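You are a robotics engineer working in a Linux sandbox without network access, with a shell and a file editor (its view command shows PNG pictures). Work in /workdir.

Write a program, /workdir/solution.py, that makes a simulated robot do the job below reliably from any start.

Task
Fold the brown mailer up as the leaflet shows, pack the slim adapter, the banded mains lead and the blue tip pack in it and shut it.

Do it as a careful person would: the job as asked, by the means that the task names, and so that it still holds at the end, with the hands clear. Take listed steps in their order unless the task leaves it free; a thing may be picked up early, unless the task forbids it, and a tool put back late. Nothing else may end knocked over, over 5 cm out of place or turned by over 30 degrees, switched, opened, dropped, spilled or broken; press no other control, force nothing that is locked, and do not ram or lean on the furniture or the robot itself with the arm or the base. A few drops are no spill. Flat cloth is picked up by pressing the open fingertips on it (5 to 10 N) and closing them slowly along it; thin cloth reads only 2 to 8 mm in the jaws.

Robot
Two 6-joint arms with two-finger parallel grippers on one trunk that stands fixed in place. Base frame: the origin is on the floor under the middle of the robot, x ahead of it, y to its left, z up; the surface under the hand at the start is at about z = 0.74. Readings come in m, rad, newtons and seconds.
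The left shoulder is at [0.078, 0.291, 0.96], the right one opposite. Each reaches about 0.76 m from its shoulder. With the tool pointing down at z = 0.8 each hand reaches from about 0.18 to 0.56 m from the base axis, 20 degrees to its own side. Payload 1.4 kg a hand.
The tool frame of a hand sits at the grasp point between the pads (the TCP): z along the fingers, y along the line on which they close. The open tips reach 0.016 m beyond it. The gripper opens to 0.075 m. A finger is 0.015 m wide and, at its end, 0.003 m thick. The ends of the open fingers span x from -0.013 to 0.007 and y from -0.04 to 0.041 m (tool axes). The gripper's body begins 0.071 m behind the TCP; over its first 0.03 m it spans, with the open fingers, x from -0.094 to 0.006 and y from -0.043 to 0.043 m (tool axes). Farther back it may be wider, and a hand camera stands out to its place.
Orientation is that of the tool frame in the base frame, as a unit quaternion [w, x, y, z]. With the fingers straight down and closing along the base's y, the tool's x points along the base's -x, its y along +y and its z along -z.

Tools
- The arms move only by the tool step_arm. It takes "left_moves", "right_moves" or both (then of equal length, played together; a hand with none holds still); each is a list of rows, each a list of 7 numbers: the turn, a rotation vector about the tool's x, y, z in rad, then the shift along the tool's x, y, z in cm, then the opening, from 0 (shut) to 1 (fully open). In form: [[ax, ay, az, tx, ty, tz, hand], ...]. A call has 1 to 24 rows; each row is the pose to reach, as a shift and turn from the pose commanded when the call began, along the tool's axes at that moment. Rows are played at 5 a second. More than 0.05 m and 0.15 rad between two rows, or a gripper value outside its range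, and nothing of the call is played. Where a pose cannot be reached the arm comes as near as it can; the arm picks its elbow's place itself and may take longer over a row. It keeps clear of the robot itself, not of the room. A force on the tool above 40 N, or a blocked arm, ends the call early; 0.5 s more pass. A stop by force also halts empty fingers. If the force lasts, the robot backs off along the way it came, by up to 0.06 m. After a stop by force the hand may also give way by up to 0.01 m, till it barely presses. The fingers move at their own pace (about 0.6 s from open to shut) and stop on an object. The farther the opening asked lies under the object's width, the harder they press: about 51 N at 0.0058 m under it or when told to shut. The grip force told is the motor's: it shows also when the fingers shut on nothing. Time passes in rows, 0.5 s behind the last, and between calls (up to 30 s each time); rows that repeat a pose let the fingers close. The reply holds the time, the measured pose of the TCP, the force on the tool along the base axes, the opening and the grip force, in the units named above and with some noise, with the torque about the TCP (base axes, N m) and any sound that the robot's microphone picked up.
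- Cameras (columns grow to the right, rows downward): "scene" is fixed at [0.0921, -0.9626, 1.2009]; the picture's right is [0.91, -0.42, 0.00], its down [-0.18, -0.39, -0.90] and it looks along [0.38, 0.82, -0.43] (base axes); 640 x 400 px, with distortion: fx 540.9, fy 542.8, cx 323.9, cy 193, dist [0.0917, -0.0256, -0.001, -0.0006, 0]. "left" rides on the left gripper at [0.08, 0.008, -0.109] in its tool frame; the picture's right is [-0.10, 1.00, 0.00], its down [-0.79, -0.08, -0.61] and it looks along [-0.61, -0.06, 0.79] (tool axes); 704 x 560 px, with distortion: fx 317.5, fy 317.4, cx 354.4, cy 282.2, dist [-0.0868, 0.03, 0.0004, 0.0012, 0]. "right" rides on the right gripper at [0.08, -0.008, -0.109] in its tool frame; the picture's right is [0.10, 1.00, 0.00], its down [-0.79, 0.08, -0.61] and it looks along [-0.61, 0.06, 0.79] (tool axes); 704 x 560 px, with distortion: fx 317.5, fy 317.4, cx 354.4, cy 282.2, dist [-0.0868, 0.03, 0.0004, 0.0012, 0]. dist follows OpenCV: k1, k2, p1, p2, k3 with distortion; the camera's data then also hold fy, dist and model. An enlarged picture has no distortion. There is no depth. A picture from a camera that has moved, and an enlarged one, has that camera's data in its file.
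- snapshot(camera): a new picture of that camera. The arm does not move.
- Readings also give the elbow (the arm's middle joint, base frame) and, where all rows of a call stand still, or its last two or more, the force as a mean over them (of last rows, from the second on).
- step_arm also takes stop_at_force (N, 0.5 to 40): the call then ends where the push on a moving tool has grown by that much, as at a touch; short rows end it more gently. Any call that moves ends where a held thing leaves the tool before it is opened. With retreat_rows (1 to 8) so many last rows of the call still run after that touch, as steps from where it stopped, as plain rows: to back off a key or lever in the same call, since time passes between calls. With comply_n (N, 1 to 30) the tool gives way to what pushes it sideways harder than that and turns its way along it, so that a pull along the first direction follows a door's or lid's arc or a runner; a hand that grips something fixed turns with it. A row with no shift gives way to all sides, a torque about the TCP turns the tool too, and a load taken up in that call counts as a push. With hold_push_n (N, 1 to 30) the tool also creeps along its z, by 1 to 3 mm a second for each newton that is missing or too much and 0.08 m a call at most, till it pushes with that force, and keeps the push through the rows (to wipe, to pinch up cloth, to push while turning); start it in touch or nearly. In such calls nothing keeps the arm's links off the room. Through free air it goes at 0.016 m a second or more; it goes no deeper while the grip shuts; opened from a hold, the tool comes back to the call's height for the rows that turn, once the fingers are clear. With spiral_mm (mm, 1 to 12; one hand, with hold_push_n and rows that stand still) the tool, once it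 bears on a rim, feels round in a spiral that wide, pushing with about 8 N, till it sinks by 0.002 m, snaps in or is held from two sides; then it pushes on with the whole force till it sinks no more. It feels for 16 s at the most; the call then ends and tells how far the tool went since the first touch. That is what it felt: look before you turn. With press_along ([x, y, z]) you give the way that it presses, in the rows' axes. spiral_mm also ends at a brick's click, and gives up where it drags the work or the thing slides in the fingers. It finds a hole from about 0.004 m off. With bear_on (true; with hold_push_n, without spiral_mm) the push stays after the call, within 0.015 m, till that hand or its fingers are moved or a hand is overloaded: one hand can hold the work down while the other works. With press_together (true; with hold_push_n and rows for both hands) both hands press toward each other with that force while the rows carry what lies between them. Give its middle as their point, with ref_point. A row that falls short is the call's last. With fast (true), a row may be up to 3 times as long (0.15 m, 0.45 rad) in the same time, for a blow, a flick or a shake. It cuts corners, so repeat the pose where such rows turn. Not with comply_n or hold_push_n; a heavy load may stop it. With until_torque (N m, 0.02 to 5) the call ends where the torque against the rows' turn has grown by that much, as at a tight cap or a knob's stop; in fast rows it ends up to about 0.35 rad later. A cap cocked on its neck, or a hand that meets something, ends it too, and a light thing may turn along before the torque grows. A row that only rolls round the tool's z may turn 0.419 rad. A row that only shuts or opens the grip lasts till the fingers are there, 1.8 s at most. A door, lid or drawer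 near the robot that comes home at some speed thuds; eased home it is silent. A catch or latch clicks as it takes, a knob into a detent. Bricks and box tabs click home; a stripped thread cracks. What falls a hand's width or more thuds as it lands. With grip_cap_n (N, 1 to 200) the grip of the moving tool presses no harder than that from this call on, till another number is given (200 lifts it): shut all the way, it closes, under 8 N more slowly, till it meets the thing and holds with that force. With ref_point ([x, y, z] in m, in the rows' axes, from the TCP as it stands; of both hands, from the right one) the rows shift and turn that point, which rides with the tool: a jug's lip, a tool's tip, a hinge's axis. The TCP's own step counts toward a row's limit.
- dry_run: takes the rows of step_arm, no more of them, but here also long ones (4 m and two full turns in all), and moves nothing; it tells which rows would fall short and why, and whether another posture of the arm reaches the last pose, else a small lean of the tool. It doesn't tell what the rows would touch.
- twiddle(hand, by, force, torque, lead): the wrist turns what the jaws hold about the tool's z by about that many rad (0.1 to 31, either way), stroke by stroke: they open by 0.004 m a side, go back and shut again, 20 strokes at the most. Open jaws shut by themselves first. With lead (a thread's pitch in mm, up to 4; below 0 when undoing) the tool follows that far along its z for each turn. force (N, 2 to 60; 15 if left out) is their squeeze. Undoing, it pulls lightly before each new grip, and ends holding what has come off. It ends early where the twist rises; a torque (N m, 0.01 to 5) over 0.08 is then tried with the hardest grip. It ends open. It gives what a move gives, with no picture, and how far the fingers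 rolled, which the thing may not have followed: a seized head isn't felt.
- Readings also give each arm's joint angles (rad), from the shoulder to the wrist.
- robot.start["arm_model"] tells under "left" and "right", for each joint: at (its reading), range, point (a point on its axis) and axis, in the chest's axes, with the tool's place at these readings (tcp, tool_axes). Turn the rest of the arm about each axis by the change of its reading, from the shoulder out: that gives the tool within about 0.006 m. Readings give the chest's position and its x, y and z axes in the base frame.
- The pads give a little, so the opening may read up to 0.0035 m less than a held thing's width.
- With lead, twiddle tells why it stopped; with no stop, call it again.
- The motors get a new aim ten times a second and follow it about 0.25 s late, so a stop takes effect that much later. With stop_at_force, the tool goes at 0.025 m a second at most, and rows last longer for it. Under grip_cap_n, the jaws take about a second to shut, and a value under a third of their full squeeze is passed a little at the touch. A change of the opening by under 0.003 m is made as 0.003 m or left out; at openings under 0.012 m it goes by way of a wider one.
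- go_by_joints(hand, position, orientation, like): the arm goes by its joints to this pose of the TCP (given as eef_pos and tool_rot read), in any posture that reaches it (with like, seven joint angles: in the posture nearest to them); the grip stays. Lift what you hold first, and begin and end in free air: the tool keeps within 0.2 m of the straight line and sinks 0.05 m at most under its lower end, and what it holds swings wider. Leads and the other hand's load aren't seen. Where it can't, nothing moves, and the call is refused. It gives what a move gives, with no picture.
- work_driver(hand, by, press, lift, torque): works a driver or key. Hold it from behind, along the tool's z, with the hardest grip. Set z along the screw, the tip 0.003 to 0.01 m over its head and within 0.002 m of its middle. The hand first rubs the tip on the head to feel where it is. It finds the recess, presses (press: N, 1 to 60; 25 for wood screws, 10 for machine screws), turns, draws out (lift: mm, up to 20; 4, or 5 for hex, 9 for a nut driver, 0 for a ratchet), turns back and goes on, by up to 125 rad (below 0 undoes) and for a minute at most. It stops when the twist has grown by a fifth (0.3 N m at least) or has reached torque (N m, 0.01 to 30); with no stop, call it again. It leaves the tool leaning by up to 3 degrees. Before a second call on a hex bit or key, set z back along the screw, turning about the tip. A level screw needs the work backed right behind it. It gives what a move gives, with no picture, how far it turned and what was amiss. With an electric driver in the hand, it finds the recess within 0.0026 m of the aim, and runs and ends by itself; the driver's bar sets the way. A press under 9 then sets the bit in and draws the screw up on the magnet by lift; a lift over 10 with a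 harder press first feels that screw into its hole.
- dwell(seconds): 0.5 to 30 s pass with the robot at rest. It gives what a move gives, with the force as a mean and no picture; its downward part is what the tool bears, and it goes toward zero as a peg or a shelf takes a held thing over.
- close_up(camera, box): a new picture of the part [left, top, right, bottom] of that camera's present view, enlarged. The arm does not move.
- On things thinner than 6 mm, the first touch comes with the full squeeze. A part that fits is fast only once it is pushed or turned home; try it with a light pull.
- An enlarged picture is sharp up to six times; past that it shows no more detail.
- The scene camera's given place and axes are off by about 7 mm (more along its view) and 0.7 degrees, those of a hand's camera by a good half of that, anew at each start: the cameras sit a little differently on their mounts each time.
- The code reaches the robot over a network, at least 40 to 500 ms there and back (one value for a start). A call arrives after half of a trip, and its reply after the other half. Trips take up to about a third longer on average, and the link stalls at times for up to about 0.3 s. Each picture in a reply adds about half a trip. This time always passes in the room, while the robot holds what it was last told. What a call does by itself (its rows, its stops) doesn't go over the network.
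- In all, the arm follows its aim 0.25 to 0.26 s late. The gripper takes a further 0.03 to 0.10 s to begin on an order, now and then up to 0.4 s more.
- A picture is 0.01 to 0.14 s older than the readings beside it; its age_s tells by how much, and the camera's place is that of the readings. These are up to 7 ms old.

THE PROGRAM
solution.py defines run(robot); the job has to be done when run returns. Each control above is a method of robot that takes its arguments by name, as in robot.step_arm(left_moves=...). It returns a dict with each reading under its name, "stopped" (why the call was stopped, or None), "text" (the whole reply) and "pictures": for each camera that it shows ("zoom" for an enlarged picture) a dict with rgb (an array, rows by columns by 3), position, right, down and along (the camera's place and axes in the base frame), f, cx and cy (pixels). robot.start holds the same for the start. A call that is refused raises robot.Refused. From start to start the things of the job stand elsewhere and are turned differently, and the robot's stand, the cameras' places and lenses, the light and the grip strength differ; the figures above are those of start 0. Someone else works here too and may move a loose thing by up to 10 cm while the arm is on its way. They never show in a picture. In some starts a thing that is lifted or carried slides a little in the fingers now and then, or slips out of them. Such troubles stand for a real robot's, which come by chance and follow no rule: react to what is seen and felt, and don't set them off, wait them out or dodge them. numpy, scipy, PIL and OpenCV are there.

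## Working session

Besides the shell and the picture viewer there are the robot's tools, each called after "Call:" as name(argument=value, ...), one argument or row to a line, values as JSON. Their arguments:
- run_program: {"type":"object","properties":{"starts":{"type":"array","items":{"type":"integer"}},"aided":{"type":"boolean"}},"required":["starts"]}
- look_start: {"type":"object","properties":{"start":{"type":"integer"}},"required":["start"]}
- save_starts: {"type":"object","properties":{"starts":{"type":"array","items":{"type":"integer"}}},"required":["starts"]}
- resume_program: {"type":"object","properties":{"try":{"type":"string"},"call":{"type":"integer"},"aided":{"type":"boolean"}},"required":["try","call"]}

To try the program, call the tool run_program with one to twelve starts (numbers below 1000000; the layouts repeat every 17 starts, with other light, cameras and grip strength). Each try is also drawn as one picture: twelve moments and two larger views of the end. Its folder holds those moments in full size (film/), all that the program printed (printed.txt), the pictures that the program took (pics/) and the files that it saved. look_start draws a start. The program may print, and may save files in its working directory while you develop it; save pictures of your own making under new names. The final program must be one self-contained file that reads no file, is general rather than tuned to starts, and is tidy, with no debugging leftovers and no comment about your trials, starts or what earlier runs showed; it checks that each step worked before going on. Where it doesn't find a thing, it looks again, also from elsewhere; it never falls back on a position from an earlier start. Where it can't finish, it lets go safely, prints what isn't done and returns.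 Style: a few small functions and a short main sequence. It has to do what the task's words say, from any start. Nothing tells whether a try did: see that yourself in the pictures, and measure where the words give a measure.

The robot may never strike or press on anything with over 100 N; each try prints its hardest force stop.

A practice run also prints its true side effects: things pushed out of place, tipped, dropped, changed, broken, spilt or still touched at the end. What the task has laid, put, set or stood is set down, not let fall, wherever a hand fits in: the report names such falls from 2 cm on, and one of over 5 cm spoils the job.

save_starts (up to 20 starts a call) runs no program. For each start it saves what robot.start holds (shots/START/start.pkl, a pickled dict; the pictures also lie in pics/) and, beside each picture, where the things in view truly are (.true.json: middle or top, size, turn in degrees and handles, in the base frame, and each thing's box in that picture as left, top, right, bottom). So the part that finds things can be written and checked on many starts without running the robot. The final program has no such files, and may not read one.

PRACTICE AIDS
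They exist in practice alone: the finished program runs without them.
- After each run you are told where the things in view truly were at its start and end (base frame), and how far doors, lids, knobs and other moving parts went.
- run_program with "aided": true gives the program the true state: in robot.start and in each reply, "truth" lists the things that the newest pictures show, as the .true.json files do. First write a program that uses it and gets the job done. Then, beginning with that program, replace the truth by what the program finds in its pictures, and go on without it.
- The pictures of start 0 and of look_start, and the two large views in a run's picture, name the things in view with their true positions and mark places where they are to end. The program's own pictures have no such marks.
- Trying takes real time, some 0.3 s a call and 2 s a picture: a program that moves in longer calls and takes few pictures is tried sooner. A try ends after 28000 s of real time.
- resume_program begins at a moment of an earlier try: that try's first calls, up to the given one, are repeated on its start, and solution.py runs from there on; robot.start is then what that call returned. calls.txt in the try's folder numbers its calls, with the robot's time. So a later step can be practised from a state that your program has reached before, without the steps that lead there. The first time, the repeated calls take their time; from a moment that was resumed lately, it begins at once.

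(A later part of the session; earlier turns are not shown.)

```bash
cd /workdir; cat src/a_base.py src/b_arm.py
```

```text
"""Fold a roll-end mailer from its flat blank, pack three things in it and shut it.

Lengths are in mm and forces in N; angles are in degrees, but joint angles in rad.
The mailer's frame lies on the table under the middle of its floor: x to the right, y toward
the lid, z up. Every step is written for the right hand; the left one plays its mirror image.
"""
from collections import namedtuple
from contextlib import suppress
from itertools import product

import cv2
import numpy as np
from numpy.linalg import inv, norm
from scipy import ndimage
from scipy.optimize import least_squares
from scipy.spatial.transform import Rotation

TABLE = 740.
X, Y, Z = np.eye(3)


class Trouble(Exception):
    """A step did not work out."""


# ---------------------------------------------------------------- frames

def spin(vector):
    """The rotation matrix of a rotation vector in rad."""
    return cv2.Rodrigues(np.asarray(vector, float))[0]


def turn(axis, degrees):
    return spin(np.radians(degrees) * np.asarray(axis, float))


def unspin(rotation):
    return Rotation.from_matrix(rotation).as_rotvec()


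def frame(place=(0, 0, 0), rotation=np.eye(3)):
    pose = np.eye(4)
    pose[:3, :3], pose[:3, 3] = rotation, place
    return pose


def nudge(six):
    """The frame of a shift and a rotation vector."""
    return frame(six[:3], spin(six[3:6]))


def on_table(x, y, yaw):
    return frame((x, y, TABLE), turn(Z, yaw))


def heading(pose):
    return np.degrees(np.arctan2(pose[1, 0], pose[0, 0]))


def carry(pose, points):
    return np.asarray(points, float) @ pose[:3, :3].T + pose[:3, 3]


def between(a, b, share):
    rotation = a[:3, :3] @ spin(share * unspin(a[:3, :3].T @ b[:3, :3]))
    return frame(a[:3, 3] + share * (b[:3, 3] - a[:3, 3]), rotation)


def strides(a, b, shift, degrees):
    """How many steps of at most this size lead from one pose to the other."""
    step = inv(a) @ b
    return int(np.ceil(max(norm(step[:3, 3]) / shift, np.degrees(norm(unspin(step[:3, :3]))) / degrees)))


def polar(degrees, radius=1.):
    return radius * np.array([np.cos(np.radians(degrees)), np.sin(np.radians(degrees))])


def aim(camera, inward=0, back=0):
    """A tool that points down with its camera at this azimuth, then leans in and away from the robot."""
    return spin(np.radians([back, inward, 0])) @ turn(Z, camera) @ np.diag([1., -1, -1])


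# ---------------------------------------------------------------- arms

LOW = np.array([-2.58, -1.535, .035, -1.535, .035, -2.059])
HIGH = np.array([3.01, 2.059, 3.054, 1.535, 3.106, 2.059])
STIFFNESS = np.array([80, 80, 80, 10, 10, 10]) * 1000.       # N mm per rad
FRICTION = np.array([.0073, .0078, .008, .02, .02, .015])    # rad by which an unloaded joint trails
LOAD_FRICTION = np.array([0, 2.3, 2.3, 6, 0, 0]) * 1e-6      # rad more per N mm
SAG = np.array([0, -.0025, -.0045, 0, 0, 0])
BACKLASH = np.array([.0022, 0, 0, 0, .0023, 0])              # rad by which a link trails its motor
FLEX = .11 / STIFFNESS                                       # rad per N mm that the readings don't show
MASSES = ((1, (0, 0, 132), 1.2), (2, (130, 0, 60), 1.), (3, (40, 0, -50), .4), (6, (-30, 0, -124), .9))
TIP = frame((0, 0, 14))      # the fingertips, from the TCP; all poses below are theirs
WRIST = np.array([-44, 0, -180.3])
BULK = [(x, y * sign, z) for sign in (1, -1) for x, y, z in      # corners of the jaws and of the camera
        ((7, 68, -64), (7, 68, -100), (-94, 68, -64), (-94, 68, -100), (100, 14, -120), (100, 14, -148))]
PEDESTAL = np.array([166, 425, 862])     # its upper front corner
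DOWN = np.diag([-1., 1, -1])
OPEN = 75.
FINGER = OPEN / 2
BRISK, STEADY = (35, 8), (20, 5.7)   # mm and degrees a row


def links(side, q):
    """The frames of the six joints and of the fingertips."""
    square = np.pi / 2
    steps = [((60, 300 * side, 960), -side * q[0] * Z), ((20, 0, 0), q[1] * Y), ((0, 0, 264), (q[2] - square) * Y),
             ((245, 0, 60), (q[3] - square) * Y), ((0, 0, -74), side * (q[4] - square) * X),
             ((0, 0, 0), side * q[5] * Z), (WRIST, np.pi * Y)]
    chain = [np.eye(4)]
    for place, vector in steps:
        chain.append(chain[-1] @ frame(place, spin(vector)))
    return chain[1:]


def joints_for(side, pose):
    """The joint angles of a fingertip pose, or None if it is too far away."""
    wrist = carry(pose, WRIST) - (60, 300 * side, 960)
    swing = np.arctan2(wrist[1], wrist[0])
    wrist, tool = spin(-swing * Z) @ wrist, spin(-swing * Z) @ pose[:3, :3]
    roll, pitch = np.arcsin(np.clip(tool[1, 2], -1, 1)), np.arctan2(-tool[0, 2], -tool[2, 2])
    out, up = wrist[0] - 20 + 74 * np.sin(pitch), wrist[2] + 74 * np.cos(pitch)
    upper, fore = 264, np.hypot(245, 60)
    cosine = (out ** 2 + up ** 2 - upper ** 2 - fore ** 2) / (2 * upper * fore)
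    if abs(cosine) > 1:
        return None
    bend = np.arccos(cosine)
    shoulder = np.arctan2(out, up) - np.arctan2(fore * np.sin(bend), upper + fore * cosine)
    elbow = bend + np.arctan2(60, 245)
    rest = (spin(pitch * Y) @ spin(roll * X)).T @ tool @ DOWN
    return np.array([-side * swing, shoulder, elbow, pitch + np.pi - shoulder - elbow,
                     np.pi / 2 + side * roll, side * np.arctan2(rest[1, 0], rest[0, 0])])


def jacobian(side, q):
    chain = links(side, q)
    axes = (-side * Z, Y, Y, Y, side * X, side * Z)
    axes = [link[:3, :3] @ axis for link, axis in zip(chain, axes)]
    return np.array([[*np.cross(axis, chain[6][:3, 3] - link[:3, 3]), *axis] for axis, link in zip(axes, chain)]).T


def gravity_load(side, q):
    chain, load = links(side, q), np.zeros(6)
    for link, middle, mass in MASSES:
        for j in range(1, min(link, 3) + 1):
            load[j] += np.cross(carry(chain[link], middle) - chain[j][:3, 3], 9.81 * mass * Z) @ chain[j][:3, 1]
    return load


def pedestal_gap(pose):
    return (np.abs(carry(pose, BULK)) - PEDESTAL).max(1).min()


Leg = namedtuple('Leg', 'hand poses grip push relax')
Order = namedtuple('Order', 'told goal travel push')


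class Hand:
    """One arm: where it truly is, where it is meant to be, and what it is told so that it gets there."""

    def __init__(self, cell, name):
        self.cell, self.name = cell, name
        self.side = 1 if name == 'left' else -1
        self.errors = np.zeros(18)       # of the shoulder's place, the joints' zeros and the camera's mount
        shot = cell.reply['pictures'][name]
        axes = Rotation.from_matrix(np.array([shot['right'], shot['down'], shot['along']]).T).as_matrix()
        self.given_mount = inv(self.reading()) @ frame(1000 * np.array(shot['position']), axes)
        self.gains = white_balance(shot['rgb'])
        self.opening = OPEN
        self.order, self.adrift = None, True
        self.take_stock()

    @property
    def other(self):
        return self.cell.right if self is self.cell.left else self.cell.left

    @property
    def width(self):
        return 1000 * self.cell.reply[self.name + '_gripper_width']

    def reading(self):
        w, x, y, z = self.cell.reply[self.name + '_tool_rot']
        place = 1000 * np.array(self.cell.reply[self.name + '_eef_pos'])
        return frame(place, Rotation.from_quat([x, y, z, w]).as_matrix()) @ TIP

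    def joints(self):
        """The links' angles, but for the errors of their zeros."""
        q = joints_for(self.side, self.reading())
        return q - FLEX * gravity_load(self.side, q) - BACKLASH * self.order.travel

    def take_stock(self):
        """Go on from where the arm stands; what it was last told is then known only roughly."""
        self.order, self.adrift = Order(self.reading(), None, np.zeros(6), np.zeros(6)), True
        self.order = self.order._replace(goal=self.joints())

    def anchor(self):
        """In free air: give the present order as an absolute pose, so that relative rows start from a known one."""
        if self.adrift:
            tcp = self.order.told @ inv(TIP)
            self.cell.call('go_by_joints', hand=self.name, position=(tcp[:3, 3] / 1000).tolist(),
                           orientation=np.roll(Rotation.from_matrix(tcp[:3, :3]).as_quat(), 1).tolist(),
                           like=self.cell.reply[self.name + '_joint angles'])
            self.adrift = False

    def stand(self, errors):
        shoulder = frame((60, 300 * self.side, 960))
        return shoulder @ nudge(errors) @ inv(shoulder)

    def pose(self, q=None, errors=None):
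        """The true fingertip pose at these joint angles."""
        q, errors = self.joints() if q is None else q, self.errors if errors is None else errors
        return self.stand(errors) @ links(self.side, q + errors[6:12])[6]

    def mount(self, errors=None):
        """The camera's true pose in the fingertips' frame."""
        return self.given_mount @ nudge((self.errors if errors is None else errors)[12:])

    def goal(self):
        return self.pose(self.order.goal)

    def slack(self, pose):
        """How far the joints stay from their limits at this pose, and the hand from the robot's pedestal."""
        q = joints_for(self.side, inv(self.stand(self.errors)) @ pose)
        if q is None:
            return -np.inf
        q = q - self.errors[6:12]
        return min((q - LOW).min(), (HIGH - q).min(), q[2] - .3, pedestal_gap(links(self.side, q)[6]) / 150)

    def solve(self, pose):
        """The joint angles for a true pose; at a joint's limit the tool's lean gives way."""
        pose, zero = inv(self.stand(self.errors)) @ pose, self.errors[6:12]
        q = joints_for(self.side, pose)
        if q is None:
            raise Trouble(f'a place is out of the {self.name} hand\'s reach')
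        low, high, weight = LOW + zero + .06, HIGH + zero - .06, np.array([1, 1, 1, 30, 30, 30])
        for _ in range(6 if (q < low).any() or (q > high).any() else 0):
            q = np.clip(q, low, high)
            free, now = (q > low) & (q < high), links(self.side, q)[6]
            miss = np.r_[(pose - now)[:3, 3], unspin(pose[:3, :3] @ now[:3, :3].T)]
            rates = jacobian(self.side, q)[:, free]
            q[free] += np.linalg.lstsq(rates * weight[:, None], weight * miss, rcond=None)[0]
        return q - zero

    def lead(self, q, travel, push):
        """The order that makes the soft joints come to rest at q, pushing with this force and torque.

        Where that order would lie in the pedestal, the hand pushes less and leans away from it.
        """
        flip, axes = np.array([-self.side, 1, 1]), self.cell.mailer.pose[:3, :3]
        full = jacobian(self.side, q).T @ np.r_[axes @ (flip * push[:3]), axes @ (-self.side * flip * push[3:])]
        weight = gravity_load(self.side, q)
        for give in np.linspace(0, 1, 41):
            torque = (1 - give) * full
            trail = FRICTION + BACKLASH + LOAD_FRICTION * np.abs(weight + torque)
            told = q + SAG + FLEX * weight + trail * travel + torque / STIFFNESS
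            told = links(self.side, np.clip(told, LOW, HIGH))[6]
            told[:3, :3] = turn(Y, 12 * give) @ told[:3, :3]
            if pedestal_gap(told) > 1 + 3 * self.cell.attempt:
                break
        return Order(told, q, travel, push)

    def at(self, x, y, z, tool, finger=0, within=None):
        """The pose that puts the point `finger` along the jaws at this place of the mailer's (mirrored) frame."""
        flip, swap = np.diag([-self.side, 1, 1]), np.diag([1, -self.side, 1])
        local = frame(flip @ (np.array([x, y, z]) - finger * tool[:, 1]), flip @ tool @ swap)
        return (self.cell.mailer.pose if within is None else within) @ local

    def where(self, finger=0):
        return carry(inv(self.cell.mailer.pose) @ self.pose(), (0, -self.side * finger, 0)) * (-self.side, 1, 1)

    def to(self, *poses, grip=None, push=None, relax=False):
        """This hand's part in a move: poses to pass, the jaws' opening, and the force (and torque) to end with."""
        push = self.order.push if push is None else np.r_[push, np.zeros(5)][:6]
        return Leg(self, poses or (self.goal(),), self.opening if grip is None else grip, push, relax)

    def go(self, *poses, grip=None, push=None, relax=False, **how):
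        move(self.to(*poses, grip=grip, push=push, relax=relax), **how)


def stations(legs, pace, least):
    """The hands' poses row by row, in step with each other."""
    rows, last = [], [leg.hand.goal() for leg in legs]
    for i in range(max(len(leg.poses) for leg in legs)):
        ahead = [leg.poses[min(i, len(leg.poses) - 1)] for leg in legs]
        count = max(least, *(strides(a, b, *pace) for a, b in zip(last, ahead)))
        rows += [[between(a, b, (k + 1) / count) for a, b in zip(last, ahead)] for k in range(count)]
        last = ahead
    return rows


def orders(legs, rows):
    """What the hands are told row by row, with more rows where an order would jump."""
    told, last = [], [leg.hand.order for leg in legs]
    for i, poses in enumerate(rows):
        share, ahead = (i + 1) / len(rows), []
        for leg, pose, before in zip(legs, poses, last):
            hand, q = leg.hand, leg.hand.solve(pose)
            travel = np.clip(before.travel + (q - before.goal) / .003, -1, 1)
            ahead.append(hand.lead(q, hand.order.travel * (1 - share) if leg.relax else travel,
                                   hand.order.push + share * (leg.push - hand.order.push)))
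        count = max(1, *(strides(a.told, b.told, 46, 8.3) for a, b in zip(last, ahead)))
        told += [[b._replace(told=between(a.told, b.told, (k + 1) / count)) for a, b in zip(last, ahead)]
                 for k in range(count)]
        last = ahead
    return told


def row_of(hand, told, opening):
    step = TIP @ inv(hand.order.told) @ told @ inv(TIP)
    return [*unspin(step[:3, :3]).tolist(), *(step[:3, 3] / 10).tolist(), float(opening / OPEN)]


def move(*legs, pace=STEADY, hold=1, least=1, ramp=False, squeeze=None):
    """Play the legs together. `hold` rows wait at the end; with `ramp` the jaws move in step with the way."""
    cell = legs[0].hand.cell
    pace = (pace, STEADY[1]) if np.isscalar(pace) else pace
    told = orders(legs, stations(legs, pace, least))
    shares = [(i + 1) / len(told) if ramp else 1 for i in range(len(told))] + [1] * hold
    openings = [[leg.hand.opening + share * (leg.grip - leg.hand.opening) for leg in legs] for share in shares]
    told += told[-1:] * hold
    for first in range(0, len(told), 24):
        part = list(zip(told, openings))[first:first + 24]
        rows = {leg.hand.name + '_moves': [row_of(leg.hand, row[i].told, jaws[i]) for row, jaws in part]
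                for i, leg in enumerate(legs)}
        reply = cell.call('step_arm', **rows, **({'grip_cap_n': squeeze} if squeeze else {}))
        for leg, order, opening in zip(legs, *part[-1]):
            leg.hand.order, leg.hand.opening = order, opening
        if reply['stopped']:
            idle = [hand.to() for hand in cell.hands if hand.order.push.any() and hand.name + '_moves' not in rows]
            for hand in cell.hands:
                hand.take_stock()
            if cell.load or 'held thing' not in reply['stopped']:
                raise Trouble(reply['stopped'])
            return move(*(leg._replace(poses=leg.poses[-1:]) for leg in legs), *idle, pace=pace, hold=hold)
        for line in reply['text'].splitlines():
            if 'hand out of reach' in line:
                for leg in legs:
                    leg.hand.take_stock()
                raise Trouble(line)
```

```bash
cd /workdir; cat src/h_fold.py src/i_lid.py
```

```text
# ---------------------------------------------------------------- folding

def rest(*hands, shift=(0, 0, 0)):
    """Lift the open hands clear of the mailer, to where their cameras see all of it."""
    poses = [hand.at(180, -45, 200, aim(-85, 8, 6), within=frame(shift) @ hand.cell.station) for hand in hands]
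    move(*(hand.to(pose, grip=OPEN, push=0) for hand, pose in zip(hands, poses)), pace=BRISK, squeeze=200)


def press(hand, x, y, tool, force, z=0):
    """Hold the card down with shut fingers."""
    hand.go(hand.at(x, y, z + 22, tool), pace=BRISK, hold=0)
    hand.go(hand.at(x, y, z + 1, tool), pace=6, hold=0)
    hand.go(push=-force * Z, least=3, hold=0)


def lift(hand, height):
    hand.go(push=0, relax=True, least=2, hold=0)
    hand.go(frame(height * Z) @ hand.goal(), hold=0)


def feel_card(hands, layers=1):
    if not all(CARD * layers - 2 < hand.width < CARD * layers + 4 for hand in hands):
        raise Trouble('the jaws do not hold the card')


def brace(helper, hold, push, share=.7):
    """The holding hand's leg: it takes up what the other hand pushes sideways."""
    return helper.to(push=hold + share * np.array([push[0], -push[1], 0, 0, 0, 0]))


def feel_table(hand, pose):
    """Touch the table under this pose; gives the shift that lets the fingertip skim over it."""
    hand.go(frame(15 * Z) @ pose, hold=0)
    hand.go(frame(-6 * Z) @ pose, pace=7)
    return frame(((hand.pose() - pose)[2, 3] + 4) * Z)


def prise(hand, edge, inward, tool, rise, gap=6, weight=16, squeeze=5.5, ahead=0):
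    """Give a flat panel its first bend: pinch its edge off the table and roll over the fingertip that stands on it."""
    inward = np.array([*inward, 0.])
    finger = FINGER * np.sign(tool[:, 1] @ inward)
    x, y = edge + (OPEN - gap - 3 * (hand.cell.attempt % 3)) * inward[:2]

    def stand(z, tilt):
        return hand.at(x, y, z, turn(np.cross(Z, inward), tilt) @ tool, finger)

    force = ahead * inward - weight * Z
    hand.go(stand(50, -4), stand(22, -4), grip=OPEN, pace=BRISK, hold=0)
    hand.go(stand(0, -4), pace=6)
    hand.go(push=np.r_[force, np.cross(finger * tool[:, 1], force)], least=3, hold=0)
    finger *= .85
    hand.go(stand(0, 3), grip=0, squeeze=squeeze, least=14, hold=0)
    hand.go(stand(0, rise), pace=(20, 3.4))
    hand.go(grip=OPEN, push=0, least=2, hold=0)
    hand.go(stand(25, rise), stand(70, 0), pace=BRISK, hold=0)


def prise_flap(hand):
    prise(hand, (244.3, 0), (-1, 0), aim(-90, 0, 10), 40)


def prise_back_ear(hand):
    prise(hand, (162, 90), (-1, 0), aim(-90, 0, 26), 34)


def prise_front(hand):
    prise(hand, (60, -132), (0, 1), aim(0, 8, 0), 33, gap=5, weight=20, squeeze=12, ahead=4)


def sweep(hand, hinge, outward, tool, finger, upto, force, hold, radius=50, stride=15, wedge=0):
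    """Swing a panel up round its hinge with a fingertip under it, pushing harder wherever it stalls.

    Below the angle `wedge` the fingertip has no room to slide toward the hinge and only presses that way.
    """
    outward, angle = np.array(outward, float), None
    for _ in range(20):
        tip, before = hand.where(finger), angle
        out, up = (tip[:2] - hinge) @ outward, tip[2] - 1.5
        angle, reach = np.degrees(np.arctan2(up, out)), np.hypot(out, up)
        if angle > upto - 4:
            return
        if before is not None and angle < before + .6 * stride:
            force += 1
        pull, reach = (3.5, reach) if angle < wedge else (0, max(radius, reach - stride / 3))
        cos, sin = polar(min(angle + stride, upto))
        push = np.r_[-outward * (force * sin + pull * cos), force * cos - pull * sin]
        move(hand.to(hand.at(*(hinge + outward * reach * cos), 1.5 + reach * sin, tool, finger), push=push),
             brace(hand.other, hold, push), pace=12)
    raise Trouble('a panel would not swing up')


def raise_front(hand):
    """Swing the front wall up by its edge or, if a finger fits under it, right over; it springs back part way."""
    helper, holder = hand.other, aim(-90, 25, 0)
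    out, up = polar(hand.cell.mailer.angles['front'], 68)
    low = up < 28
    tool = aim(0, 22, 8 if low else 15)

    def under(out, z):
        return hand.at(42, -64 - out, z, tool, FINGER)

    move(hand.to(under(out + 8, up + 50), grip=OPEN), helper.to(helper.at(45, 20, 80, holder), grip=0),
         pace=BRISK, hold=0)
    press(helper, 35, 17, holder, 20)
    hold = helper.order.push
    skim = feel_table(hand, under(out + 8, 0)) if low else frame((up - 22) * Z)
    hand.go(skim @ under(out + 8, 0), pace=12, hold=0)
    hand.go(skim @ under(out - 6, 0), push=3 * Y, pace=8)
    if low:
        sweep(hand, (42, -64), (0, -1), tool, FINGER, 85, 4, hold, wedge=60)
    else:
        sweep(hand, (42, -64), (0, -1), tool, FINGER, 125, 4, hold)
        for angle, push in (148, (0, 3, -8)), (160, (0, 1, -14)), (170, (0, 0, -17)):
            move(hand.to(under(*polar(angle, 54)), push=push), helper.to(push=hold), pace=8, hold=2)
        hand.go(under(*polar(150, 52)), under(*polar(120, 52)), push=0, hold=0)
    move(hand.to(under(2, 55), under(25, 60), under(45, 62), under(50, 110), push=0), helper.to(push=hold), hold=0)
    lift(helper, 100)


def fold_front_ear(hand):
    """Sweep a front ear round until it lies against the front wall and pinch it there; it springs back square."""
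    helper, holder = hand.other, aim(-90, 12, 3)

    def behind(x, y, z, grip):
        return hand.at(x, y, z, aim(0, 28, np.interp(y, (-112, -85), (1, 10))), -grip / 2)

    move(hand.to(behind(140, -112, 95, 0), behind(140, -112, 24, 0), grip=0),
         helper.to(helper.at(40, -45, 100, holder), helper.at(40, -50, 20, holder), grip=0), pace=BRISK, hold=0)
    press(helper, 40, -55.5, holder, 18)
    for x, y, grip in (140, -85, 0), (142, -62, 30), (132, -38, 60), (106, -24, 75), (85, -26, 75), (68, -36, 75):
        hand.go(behind(x, y, 24, grip), grip=grip, pace=12)
        if hand.where(-grip / 2)[0] > x + 25:
            raise Trouble('a front ear jammed')
    hand.go(hand.at(62, -48, 26, aim(0, 28, 0), -FINGER / 2), grip=FINGER, hold=2)
    hand.go(hand.at(62, -63, 26, aim(0, 28, 0)), grip=0, squeeze=15, hold=3)
    hand.go(grip=45, hold=2)
    hand.go(behind(72, -34, 24, OPEN), behind(88, -26, 24, OPEN), behind(118, -26, 24, OPEN), grip=OPEN, hold=0)
    hand.go(behind(135, -26, 100, OPEN), pace=BRISK, hold=0)
    lift(helper, 100)


def right_front(hand):
    """Push the front wall upright, so that its ears lie flat on the floor."""
    helper, tool, holder = hand.other, aim(0, 25, 12), aim(-90, 25, 0)
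    move(hand.to(hand.at(70, -100, 110, tool), hand.at(60, -97, 50, tool), grip=0),
         helper.to(helper.at(45, 0, 100, holder), grip=0), pace=BRISK, hold=0)
    press(helper, 35, -10, holder, 20)
    hand.go(hand.at(60, -66, 50, tool), push=2.5 * Y, pace=8, hold=2)
    hand.go(hand.at(60, -90, 50, tool), hand.at(80, -90, 120, tool), push=0, pace=12, hold=0)
    lift(helper, 100)


def fold_back_ear(hand):
    """Fold a back ear over while the back wall still lies flat; it springs back to upright."""
    helper, tool, holder = hand.other, aim(-80, 35, 33), aim(-90, 20, 10)

    def beside(x, z):
        return hand.at(x, 88, z, tool)

    move(hand.to(beside(168, 100), beside(168, 60), grip=0),
         helper.to(helper.at(60, 40, 120, holder), helper.at(30, 98, 60, holder), grip=0),
         pace=BRISK, hold=0)
    press(helper, 30, 98, holder, 16)
    hold = helper.order.push
    skim = feel_table(hand, beside(171, 0))
    hand.go(*(skim @ beside(x, 0) for x in (170, 165, 152)), push=-X, pace=8)
    sweep(hand, (100, 88), (1, 0), tool, 0, 150, 2, hold, radius=42, stride=22)
    move(hand.to(beside(58, 13), push=-3 * Z), helper.to(push=hold), pace=10)
    hand.go(beside(70, 35), beside(100, 45), beside(115, 45), beside(125, 100), push=0)
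    lift(helper, 100)


def raise_back(hand):
    """Lift the back wall by one ear and then the other; this hand stays on, holding the wall up and the floor down."""
    helper, start = hand.other, hand.cell.mailer.angles['back']
    midway = 45 if start < 35 else start

    def ear(who, wall, lean, y=102, z=38, inward=0):
        along, up = polar(wall)
        return who.at(99, 64 + (y - 64) * along - z * up, 1.5 + (y - 64) * up + z * along, aim(-90, inward, lean))

    if start < midway:
        move(helper.to(ear(helper, start, start + 14, z=85), grip=41),
             hand.to(hand.at(120, 10, 110, aim(-90, 10, 5)), grip=41), pace=BRISK, hold=0)
        helper.go(ear(helper, start, start + 8), pace=12)
        helper.go(grip=0, squeeze=200, hold=4)
        helper.go(push=-5 * Z, least=2, hold=0)
        helper.go(*(ear(helper, wall, wall + 8) for wall in np.linspace(start, midway, 4)[1:]),
                  push=(0, 0, -6, 280), pace=(20, 4))
    hand.go(ear(hand, midway, midway - 45, 110 + (midway - 45) / 2, 78), grip=41, pace=BRISK, hold=0)
    hand.go(ear(hand, midway, midway - 46), pace=12)
    hand.go(grip=0, squeeze=200, hold=4)
    move(helper.to(push=0), hand.to(push=(0, 0, -6, 280)), least=2, hold=0)
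    if start < midway:
        helper.go(grip=FINGER, hold=2)
        helper.go(ear(helper, 45, 50, z=80), helper.at(150, -10, 120, aim(-90, 20, 25)), pace=BRISK, hold=0)
    hand.go(*(ear(hand, wall, wall - 46) for wall in np.linspace(midway, 90, 4)[1:]),
            push=(0, 0, -8, 280), pace=(20, 4))
    hand.go(ear(hand, 90, 44, inward=-2), push=(0, 0, -20, 100), least=3)


def hold_wall(hand):
    """Hold the mailer down by a side wall that is already locked."""
    hand.go(hand.at(102, -10, 95, aim(-90, 0, 40)), grip=FINGER, pace=BRISK)
    hand.go(hand.at(100, 20, 36, aim(-90, 0, 44)), pace=12)
    hand.go(grip=0, squeeze=200, hold=3)
    hand.go(push=(0, 0, -18, 100), least=3)


def astride(hand, panel, x, y, slant, angles):
    """The pose that holds a panel at this point of the flat blank, the fingers lying along it at a slant."""
    along = np.array([*-polar(slant)[::-1], 0])
    pose = panel_poses(angles)[panel]
    return hand.at(*carry(pose, (x, y, CARD / 2)), pose[:3, :3] @ np.stack([np.cross(Z, along), Z, along], 1))


def crease_flap(hand):
    """Take a side flap right up to its middle creases, swing it up and fold the nearer of them well over."""
    def under(x, z):
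        return hand.at(x, -25, z, aim(-90, 55, 10), -12)

    def flap(wall, top, x=171):
        return astride(hand, 'right wall top', x, -25, 106, {'right outer wall': wall, 'right wall top': top})

    hand.go(under(200, 110), under(262, 50), grip=24, pace=BRISK, hold=0)
    hand.go(under(258, 15), under(252, 9.5), pace=12)
    hand.go(under(230, 10.5), pace=8)
    hand.go(under(218, 46), push=(-.5, 0, 1.5), pace=12)
    hand.go(flap(24, 12), push=(-2, 0, 0), pace=12)
    hand.go(grip=0, squeeze=25, hold=4)
    feel_card([hand])
    for wall, top in (50, 5), (80, 5):
        hand.go(flap(wall, top), push=(0, 0, -2, 0, -200))
    for wall, top in (60, 40), (45, 67), (28, 92):
        hand.go(flap(wall, top), push=(2, 0, -4, 0, -200))
    hand.go(flap(42, 58), push=0, hold=0)
    hand.go(grip=24, hold=2)
    hand.go(flap(42, 58, 262), pace=BRISK, hold=0)


def roll_wall(hand):
    """Fork a creased side flap over the ears and down, and squeeze its two walls together."""
    helper, hold = hand.other, hand.other.order.push

    def fork(x, z, lean, grip):
        return hand.at(x, -12, z, turn(Y, lean) @ aim(-90, 0, 22), -grip / 2)

    hand.go(fork(225, 110, 40, 60), fork(215, 45, 55, 60), grip=60, pace=BRISK, hold=0)
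    for x, z, lean, grip, inward, down in ((175, 45, 55, 60, 0, 0), (140, 48, 55, 60, 1.5, 0), (120, 50, 55, 60, 2, 0),
                                           (106, 50, 55, 60, 3, 0), (105, 50, 40, 58, 2, 2), (105, 48, 25, 54, 2, 3),
                                           (105, 42, 10, 48, 1, 4), (105, 32, 2, 36, 1, 3), (105, 24, 0, 24, 0, 2)):
        push = np.array([-inward, 0, -down])
        move(hand.to(fork(x, z, lean, grip), grip=grip, push=push), brace(helper, hold, push, 1),
             ramp=True, squeeze=200, pace=(12, 5))
    hand.go(fork(100, 20, 0, 0), grip=0, ramp=True, least=5, hold=2)


def click_wall(hand):
    """Tip the rolled wall inward, so that its tabs drop into their slots, and let go of it."""
    hand.go(push=-8 * Z, grip=0, squeeze=20, least=2, hold=0)
    for lean in 8, 15:
        hand.go(hand.at(100 + polar(lean, 25)[1], -12, 19, aim(-90, -lean, 24)), hold=2)
    hand.go(hand.at(100, -12, 22, aim(-90, 0, 24)), push=0, least=2, hold=0)
    hand.go(grip=FINGER, hold=2)
    hand.go(hand.at(100, -12, 100, aim(-90, 0, 24)), pace=BRISK, hold=0)


def fold_side(hand):
    """Roll a side flap into a wall and lock it, while the other hand holds the mailer."""
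    helper, cell = hand.other, hand.cell
    if cell.mailer.angles[f'{helper.name} outer wall'] > 80:
        hold_wall(helper)
    else:
        if cell.mailer.angles['front'] < 80:
            right_front(hand)
            look(cell, {'back': 0, 'floor': 0})
        raise_back(helper)
    look(cell, {'back': 90, 'floor': 0}, [hand])
    if cell.mailer.angles['back'] < 82:
        raise Trouble('the back wall is not upright')
    if cell.mailer.angles[f'{hand.name} wall top'] < 20:
        crease_flap(hand)
    roll_wall(hand)
    click_wall(hand)
    helper.go(push=0, least=2, hold=0)
    helper.go(grip=FINGER, hold=2)
    helper.go(helper.at(105, 0, 95, aim(-90, 5, 40)), pace=BRISK, hold=0)


def seat_walls(*hands):
    """Press both locked side walls right down, so that their tops lie level."""
    for hand in hands:
        hand.go(hand.at(110, -30, 125, aim(-90, 0, 20)), grip=0, pace=BRISK, hold=0)
        press(hand, 98, -15, aim(-90, 0, 20), 12, WALL)
    for hand in hands:
        lift(hand, 50)

# ---------------------------------------------------------------- the lid

def on_lid(panel, x, y, z=1.5, **angles):
    """Where a point of the flat blank lies when the back wall stands, with the lid's creases at these angles."""
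    return carry(panel_poses({'back': 90, **angles})[panel], (x, y, z))


def bend_wings(*hands):
    """Take both wings and bend them in as far as the hands can."""
    def wing(hand, angle, x=125):
        return astride(hand, 'right wing', x, 200 + .55 * (x - 125), 60, {'back': 90, 'right wing': angle})

    move(*(h.to(h.at(210, 0, 185, aim(0, 50, 10)), wing(h, 5, 185), grip=52) for h in hands), pace=BRISK, hold=0)
    move(*(h.to(wing(h, 5)) for h in hands), pace=12)
    move(*(h.to(grip=0) for h in hands), hold=3)
    feel_card(hands)
    move(*(h.to(*(wing(h, angle) for angle in (20, 35, 50, 65)), push=(0, 0, -2, 0, 0, -160)) for h in hands), hold=0)
    for hand in hands:
        hand.go(*(wing(hand, angle) for angle in (80, 96, 112)))
        hand.go(*(wing(hand, angle) for angle in (96, 80, 62)), push=0, pace=(20, 8), hold=0)
    move(*(h.to(grip=30) for h in hands), hold=2)
    move(*(h.to(wing(h, 62, 175), h.at(165, 15, 170, aim(-45, 55, 20))) for h in hands), pace=BRISK, hold=0)


def crease_wings(*hands):
    """Push both wings over onto the lid and pinch them there; they spring back square."""
    def jaws(x, ahead, grip, push=None, **how):
        move(*(h.to(h.at(x, 62.5 - ahead, 142.5, aim(0, 55, 0), grip / 2), grip=grip, push=push) for h in hands),
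             ramp=True, **how)

    jaws(160, 33, 60, pace=BRISK, hold=0)
    jaws(122, 33, 55, pace=12)
    for x, ahead, grip, force in (100, 37, 52, 2), (85, 36, 44, 3.5), (66, 30, 35, 3), (64, 12, 16, 1):
        jaws(x, ahead, grip, -force * X, pace=8, least=3)
    move(*(h.to(h.at(64, 61, 142.5, aim(0, 55, 0)), grip=0, push=0) for h in hands), squeeze=25, hold=4)
    feel_card(hands, 2)
    hands[0].cell.mailer.angles.update({f'{hand.name} wing': 94 for hand in hands})
    jaws(66, 36, 44, squeeze=200, least=3, hold=0)
    jaws(125, 40, 55, pace=15, hold=0)
    move(*(h.to(h.at(190, 0, 170, aim(-30, 40, 15))) for h in hands), pace=BRISK, hold=0)


def bend_tuck(hand):
    """Take the tuck from above, bend it forward as far as the wrist goes and push it on with the upper finger."""
    start = max(11, hand.cell.mailer.angles['tuck'])

    def tuck(angle, y=288, slant=25):
        return astride(hand, 'tuck', 0, y, slant, {'back': 90, 'tuck': angle})

    def upon(angle, lean, grip):
        return hand.at(*on_lid('tuck', 0, 294, 0, lid=2, tuck=angle), turn(X, lean) @ aim(0, 25, 0), -grip / 2)

    hand.go(hand.at(170, -40, 220, aim(-45, 15, 22)), hand.at(50, 10, 280, aim(0, 28, 22)), tuck(start, 330, 33),
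            grip=OPEN, pace=BRISK, hold=0)
    hand.go(tuck(start), pace=12)
    hand.go(grip=0, hold=3)
    feel_card([hand])
    hand.go(*map(tuck, np.linspace(start, 86, 5)[1:]), push=(0, 0, -4, 120), pace=(20, 4.6))
    for angle, lean, grip in (96, 84, 16), (116, 76, FINGER):
        hand.go(upon(angle, lean, grip), grip=grip, push=(0, 2, -7), ramp=True, pace=6, least=4)
    hand.go(tuck(72), tuck(58), push=0, hold=0)
    hand.go(tuck(58, 335), hand.at(190, -20, 230, aim(-10, 30, 30)), pace=BRISK, hold=0)


def raise_lid(hand):
    """Stand a half-shut lid up again, with slanting fingers under the edge of its tuck."""
    helper, tool, holder = hand.other, aim(0, 22, 40), aim(-90, 50, 10)
    start, bent = (hand.cell.mailer.angles[name] for name in ('lid', 'tuck'))
    aside = helper.at(150, -45, 120, holder)

    def under(lid, ahead=0):
        return hand.at(*on_lid('tuck', 0, 318, lid=lid, tuck=bent) + 20 * tool[:, 2] + (ahead - 8) * Y, tool)

    move(hand.to(hand.at(120, -90, 200, tool), frame((-20, 0, 30)) @ under(start, -14), grip=0),
         helper.to(aside, grip=0), pace=BRISK, hold=0)
    press(helper, 97, -40, holder, 12, WALL)
    hand.go(under(start, -14), under(start), *map(under, np.linspace(start, -25, 7)[1:]), pace=12)
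    hand.go(under(10, -40), hand.at(150, -40, 230, tool), hold=0)
    lift(helper, 25)
    helper.go(aside, hold=0)


def ready_lid(hand):
    """Make ready to lower the lid once more. Its crease is limp by now, so the other hand props a wing."""
    helper, cell = hand.other, hand.cell
    raise_lid(hand)
    look(cell, {'lid': 0, 'tuck': 50})
    if cell.mailer.angles['lid'] > 18:
        raise Trouble('the lid would not stand up again')
    bend_tuck(hand)
    look(cell, {'lid': 0, 'tuck': 65})
    helper.go(helper.at(160, -35, 150, aim(0, 55, 0)), grip=0, pace=BRISK, hold=0)
    helper.go(*(helper.at(x, y, 126, aim(0, 55, 0)) for x, y in ((78, -30), (78, -10))), pace=12, hold=0)


def on_edge(hand, lid, tuck, gap, off=0):
    """The pose and opening with one fingertip on the tuck and the other this far from the lid."""
    back = max(-4, lid - 28)
    grip = min(OPEN, polar(tuck, 42)[1] / polar(lid - back)[0] + gap)
    tip = on_lid('tuck', 0, 298, off, lid=lid, tuck=tuck) + turn(X, back) @ (5 * Z)
    return hand.at(*tip, turn(X, back) @ aim(0, 46, 0), grip / 2), grip


def lower_lid(hand):
    """Curl the tuck under, hold it so against the lid and swing it in behind the front wall."""
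    if hand.cell.attempt:
        ready_lid(hand)
    start, bent = (hand.cell.mailer.angles[name] for name in ('lid', 'tuck'))

    def bear(pose, grip, ahead, down):
        hand.go(pose, grip=grip, push=(0, ahead, -down), ramp=True, pace=8)

    def on_top(lid):
        return hand.at(*on_lid('lid', 0, 203, 0, lid=lid), aim(0, 30, 0), -FINGER)

    above, opening = on_edge(hand, start, bent, 15, -22)
    hand.go(hand.at(150, 20, 260, aim(0, 30, 20)), frame((20, -10, 20)) @ above, above,
            grip=opening, pace=BRISK, hold=0)
    hand.go(on_edge(hand, start, bent, 15, -5)[0], pace=10)
    for lid, tuck, gap, *force in ((9, 72, 13, 0, 1.2), (11, 92, 13, .7, 2.5), (9, 110, 10, 1, 3.5),
                                   (12, 117, 4, 0, 4.3)):
        bear(*on_edge(hand, max(lid, start), max(tuck, bent), gap), *force)
    if hand.cell.attempt:
        hand.other.go(*(hand.other.at(x, -25, z, aim(0, 55, 0)) for x, z in ((95, 126), (180, 160))), hold=0)
    for lid, *force in (26, 0, 4.3), (40, .4, 3.8), (55, .8, 3.3), (69, 1, 3.3):
        bear(*on_edge(hand, lid, 118, 4), *force)
    for lid in 76, 86:
        bear(on_top(lid), OPEN, -1, 5.5)
    hand.go(on_top(76), push=0, pace=6, hold=0)
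    hand.go(frame(90 * Z) @ hand.goal(), hold=0)


def press_lid(hand):
    """Press the lid home."""
    tool = aim(0, 20, 10)
    hand.go(hand.at(25, -30, 135, tool), grip=0, pace=BRISK, hold=2)
    for y, z, force in (-34, 98, 2), (-38, 85, 3), (-40, 75, 4), (-40, 70, 6), (-40, 70, 12):
        hand.go(hand.at(25, y, z, tool), push=-force * Z, pace=8)
    hand.go(push=-2 * Z, least=3)
    hand.go(hand.at(25, -40, 120, tool), push=0, pace=8)
```

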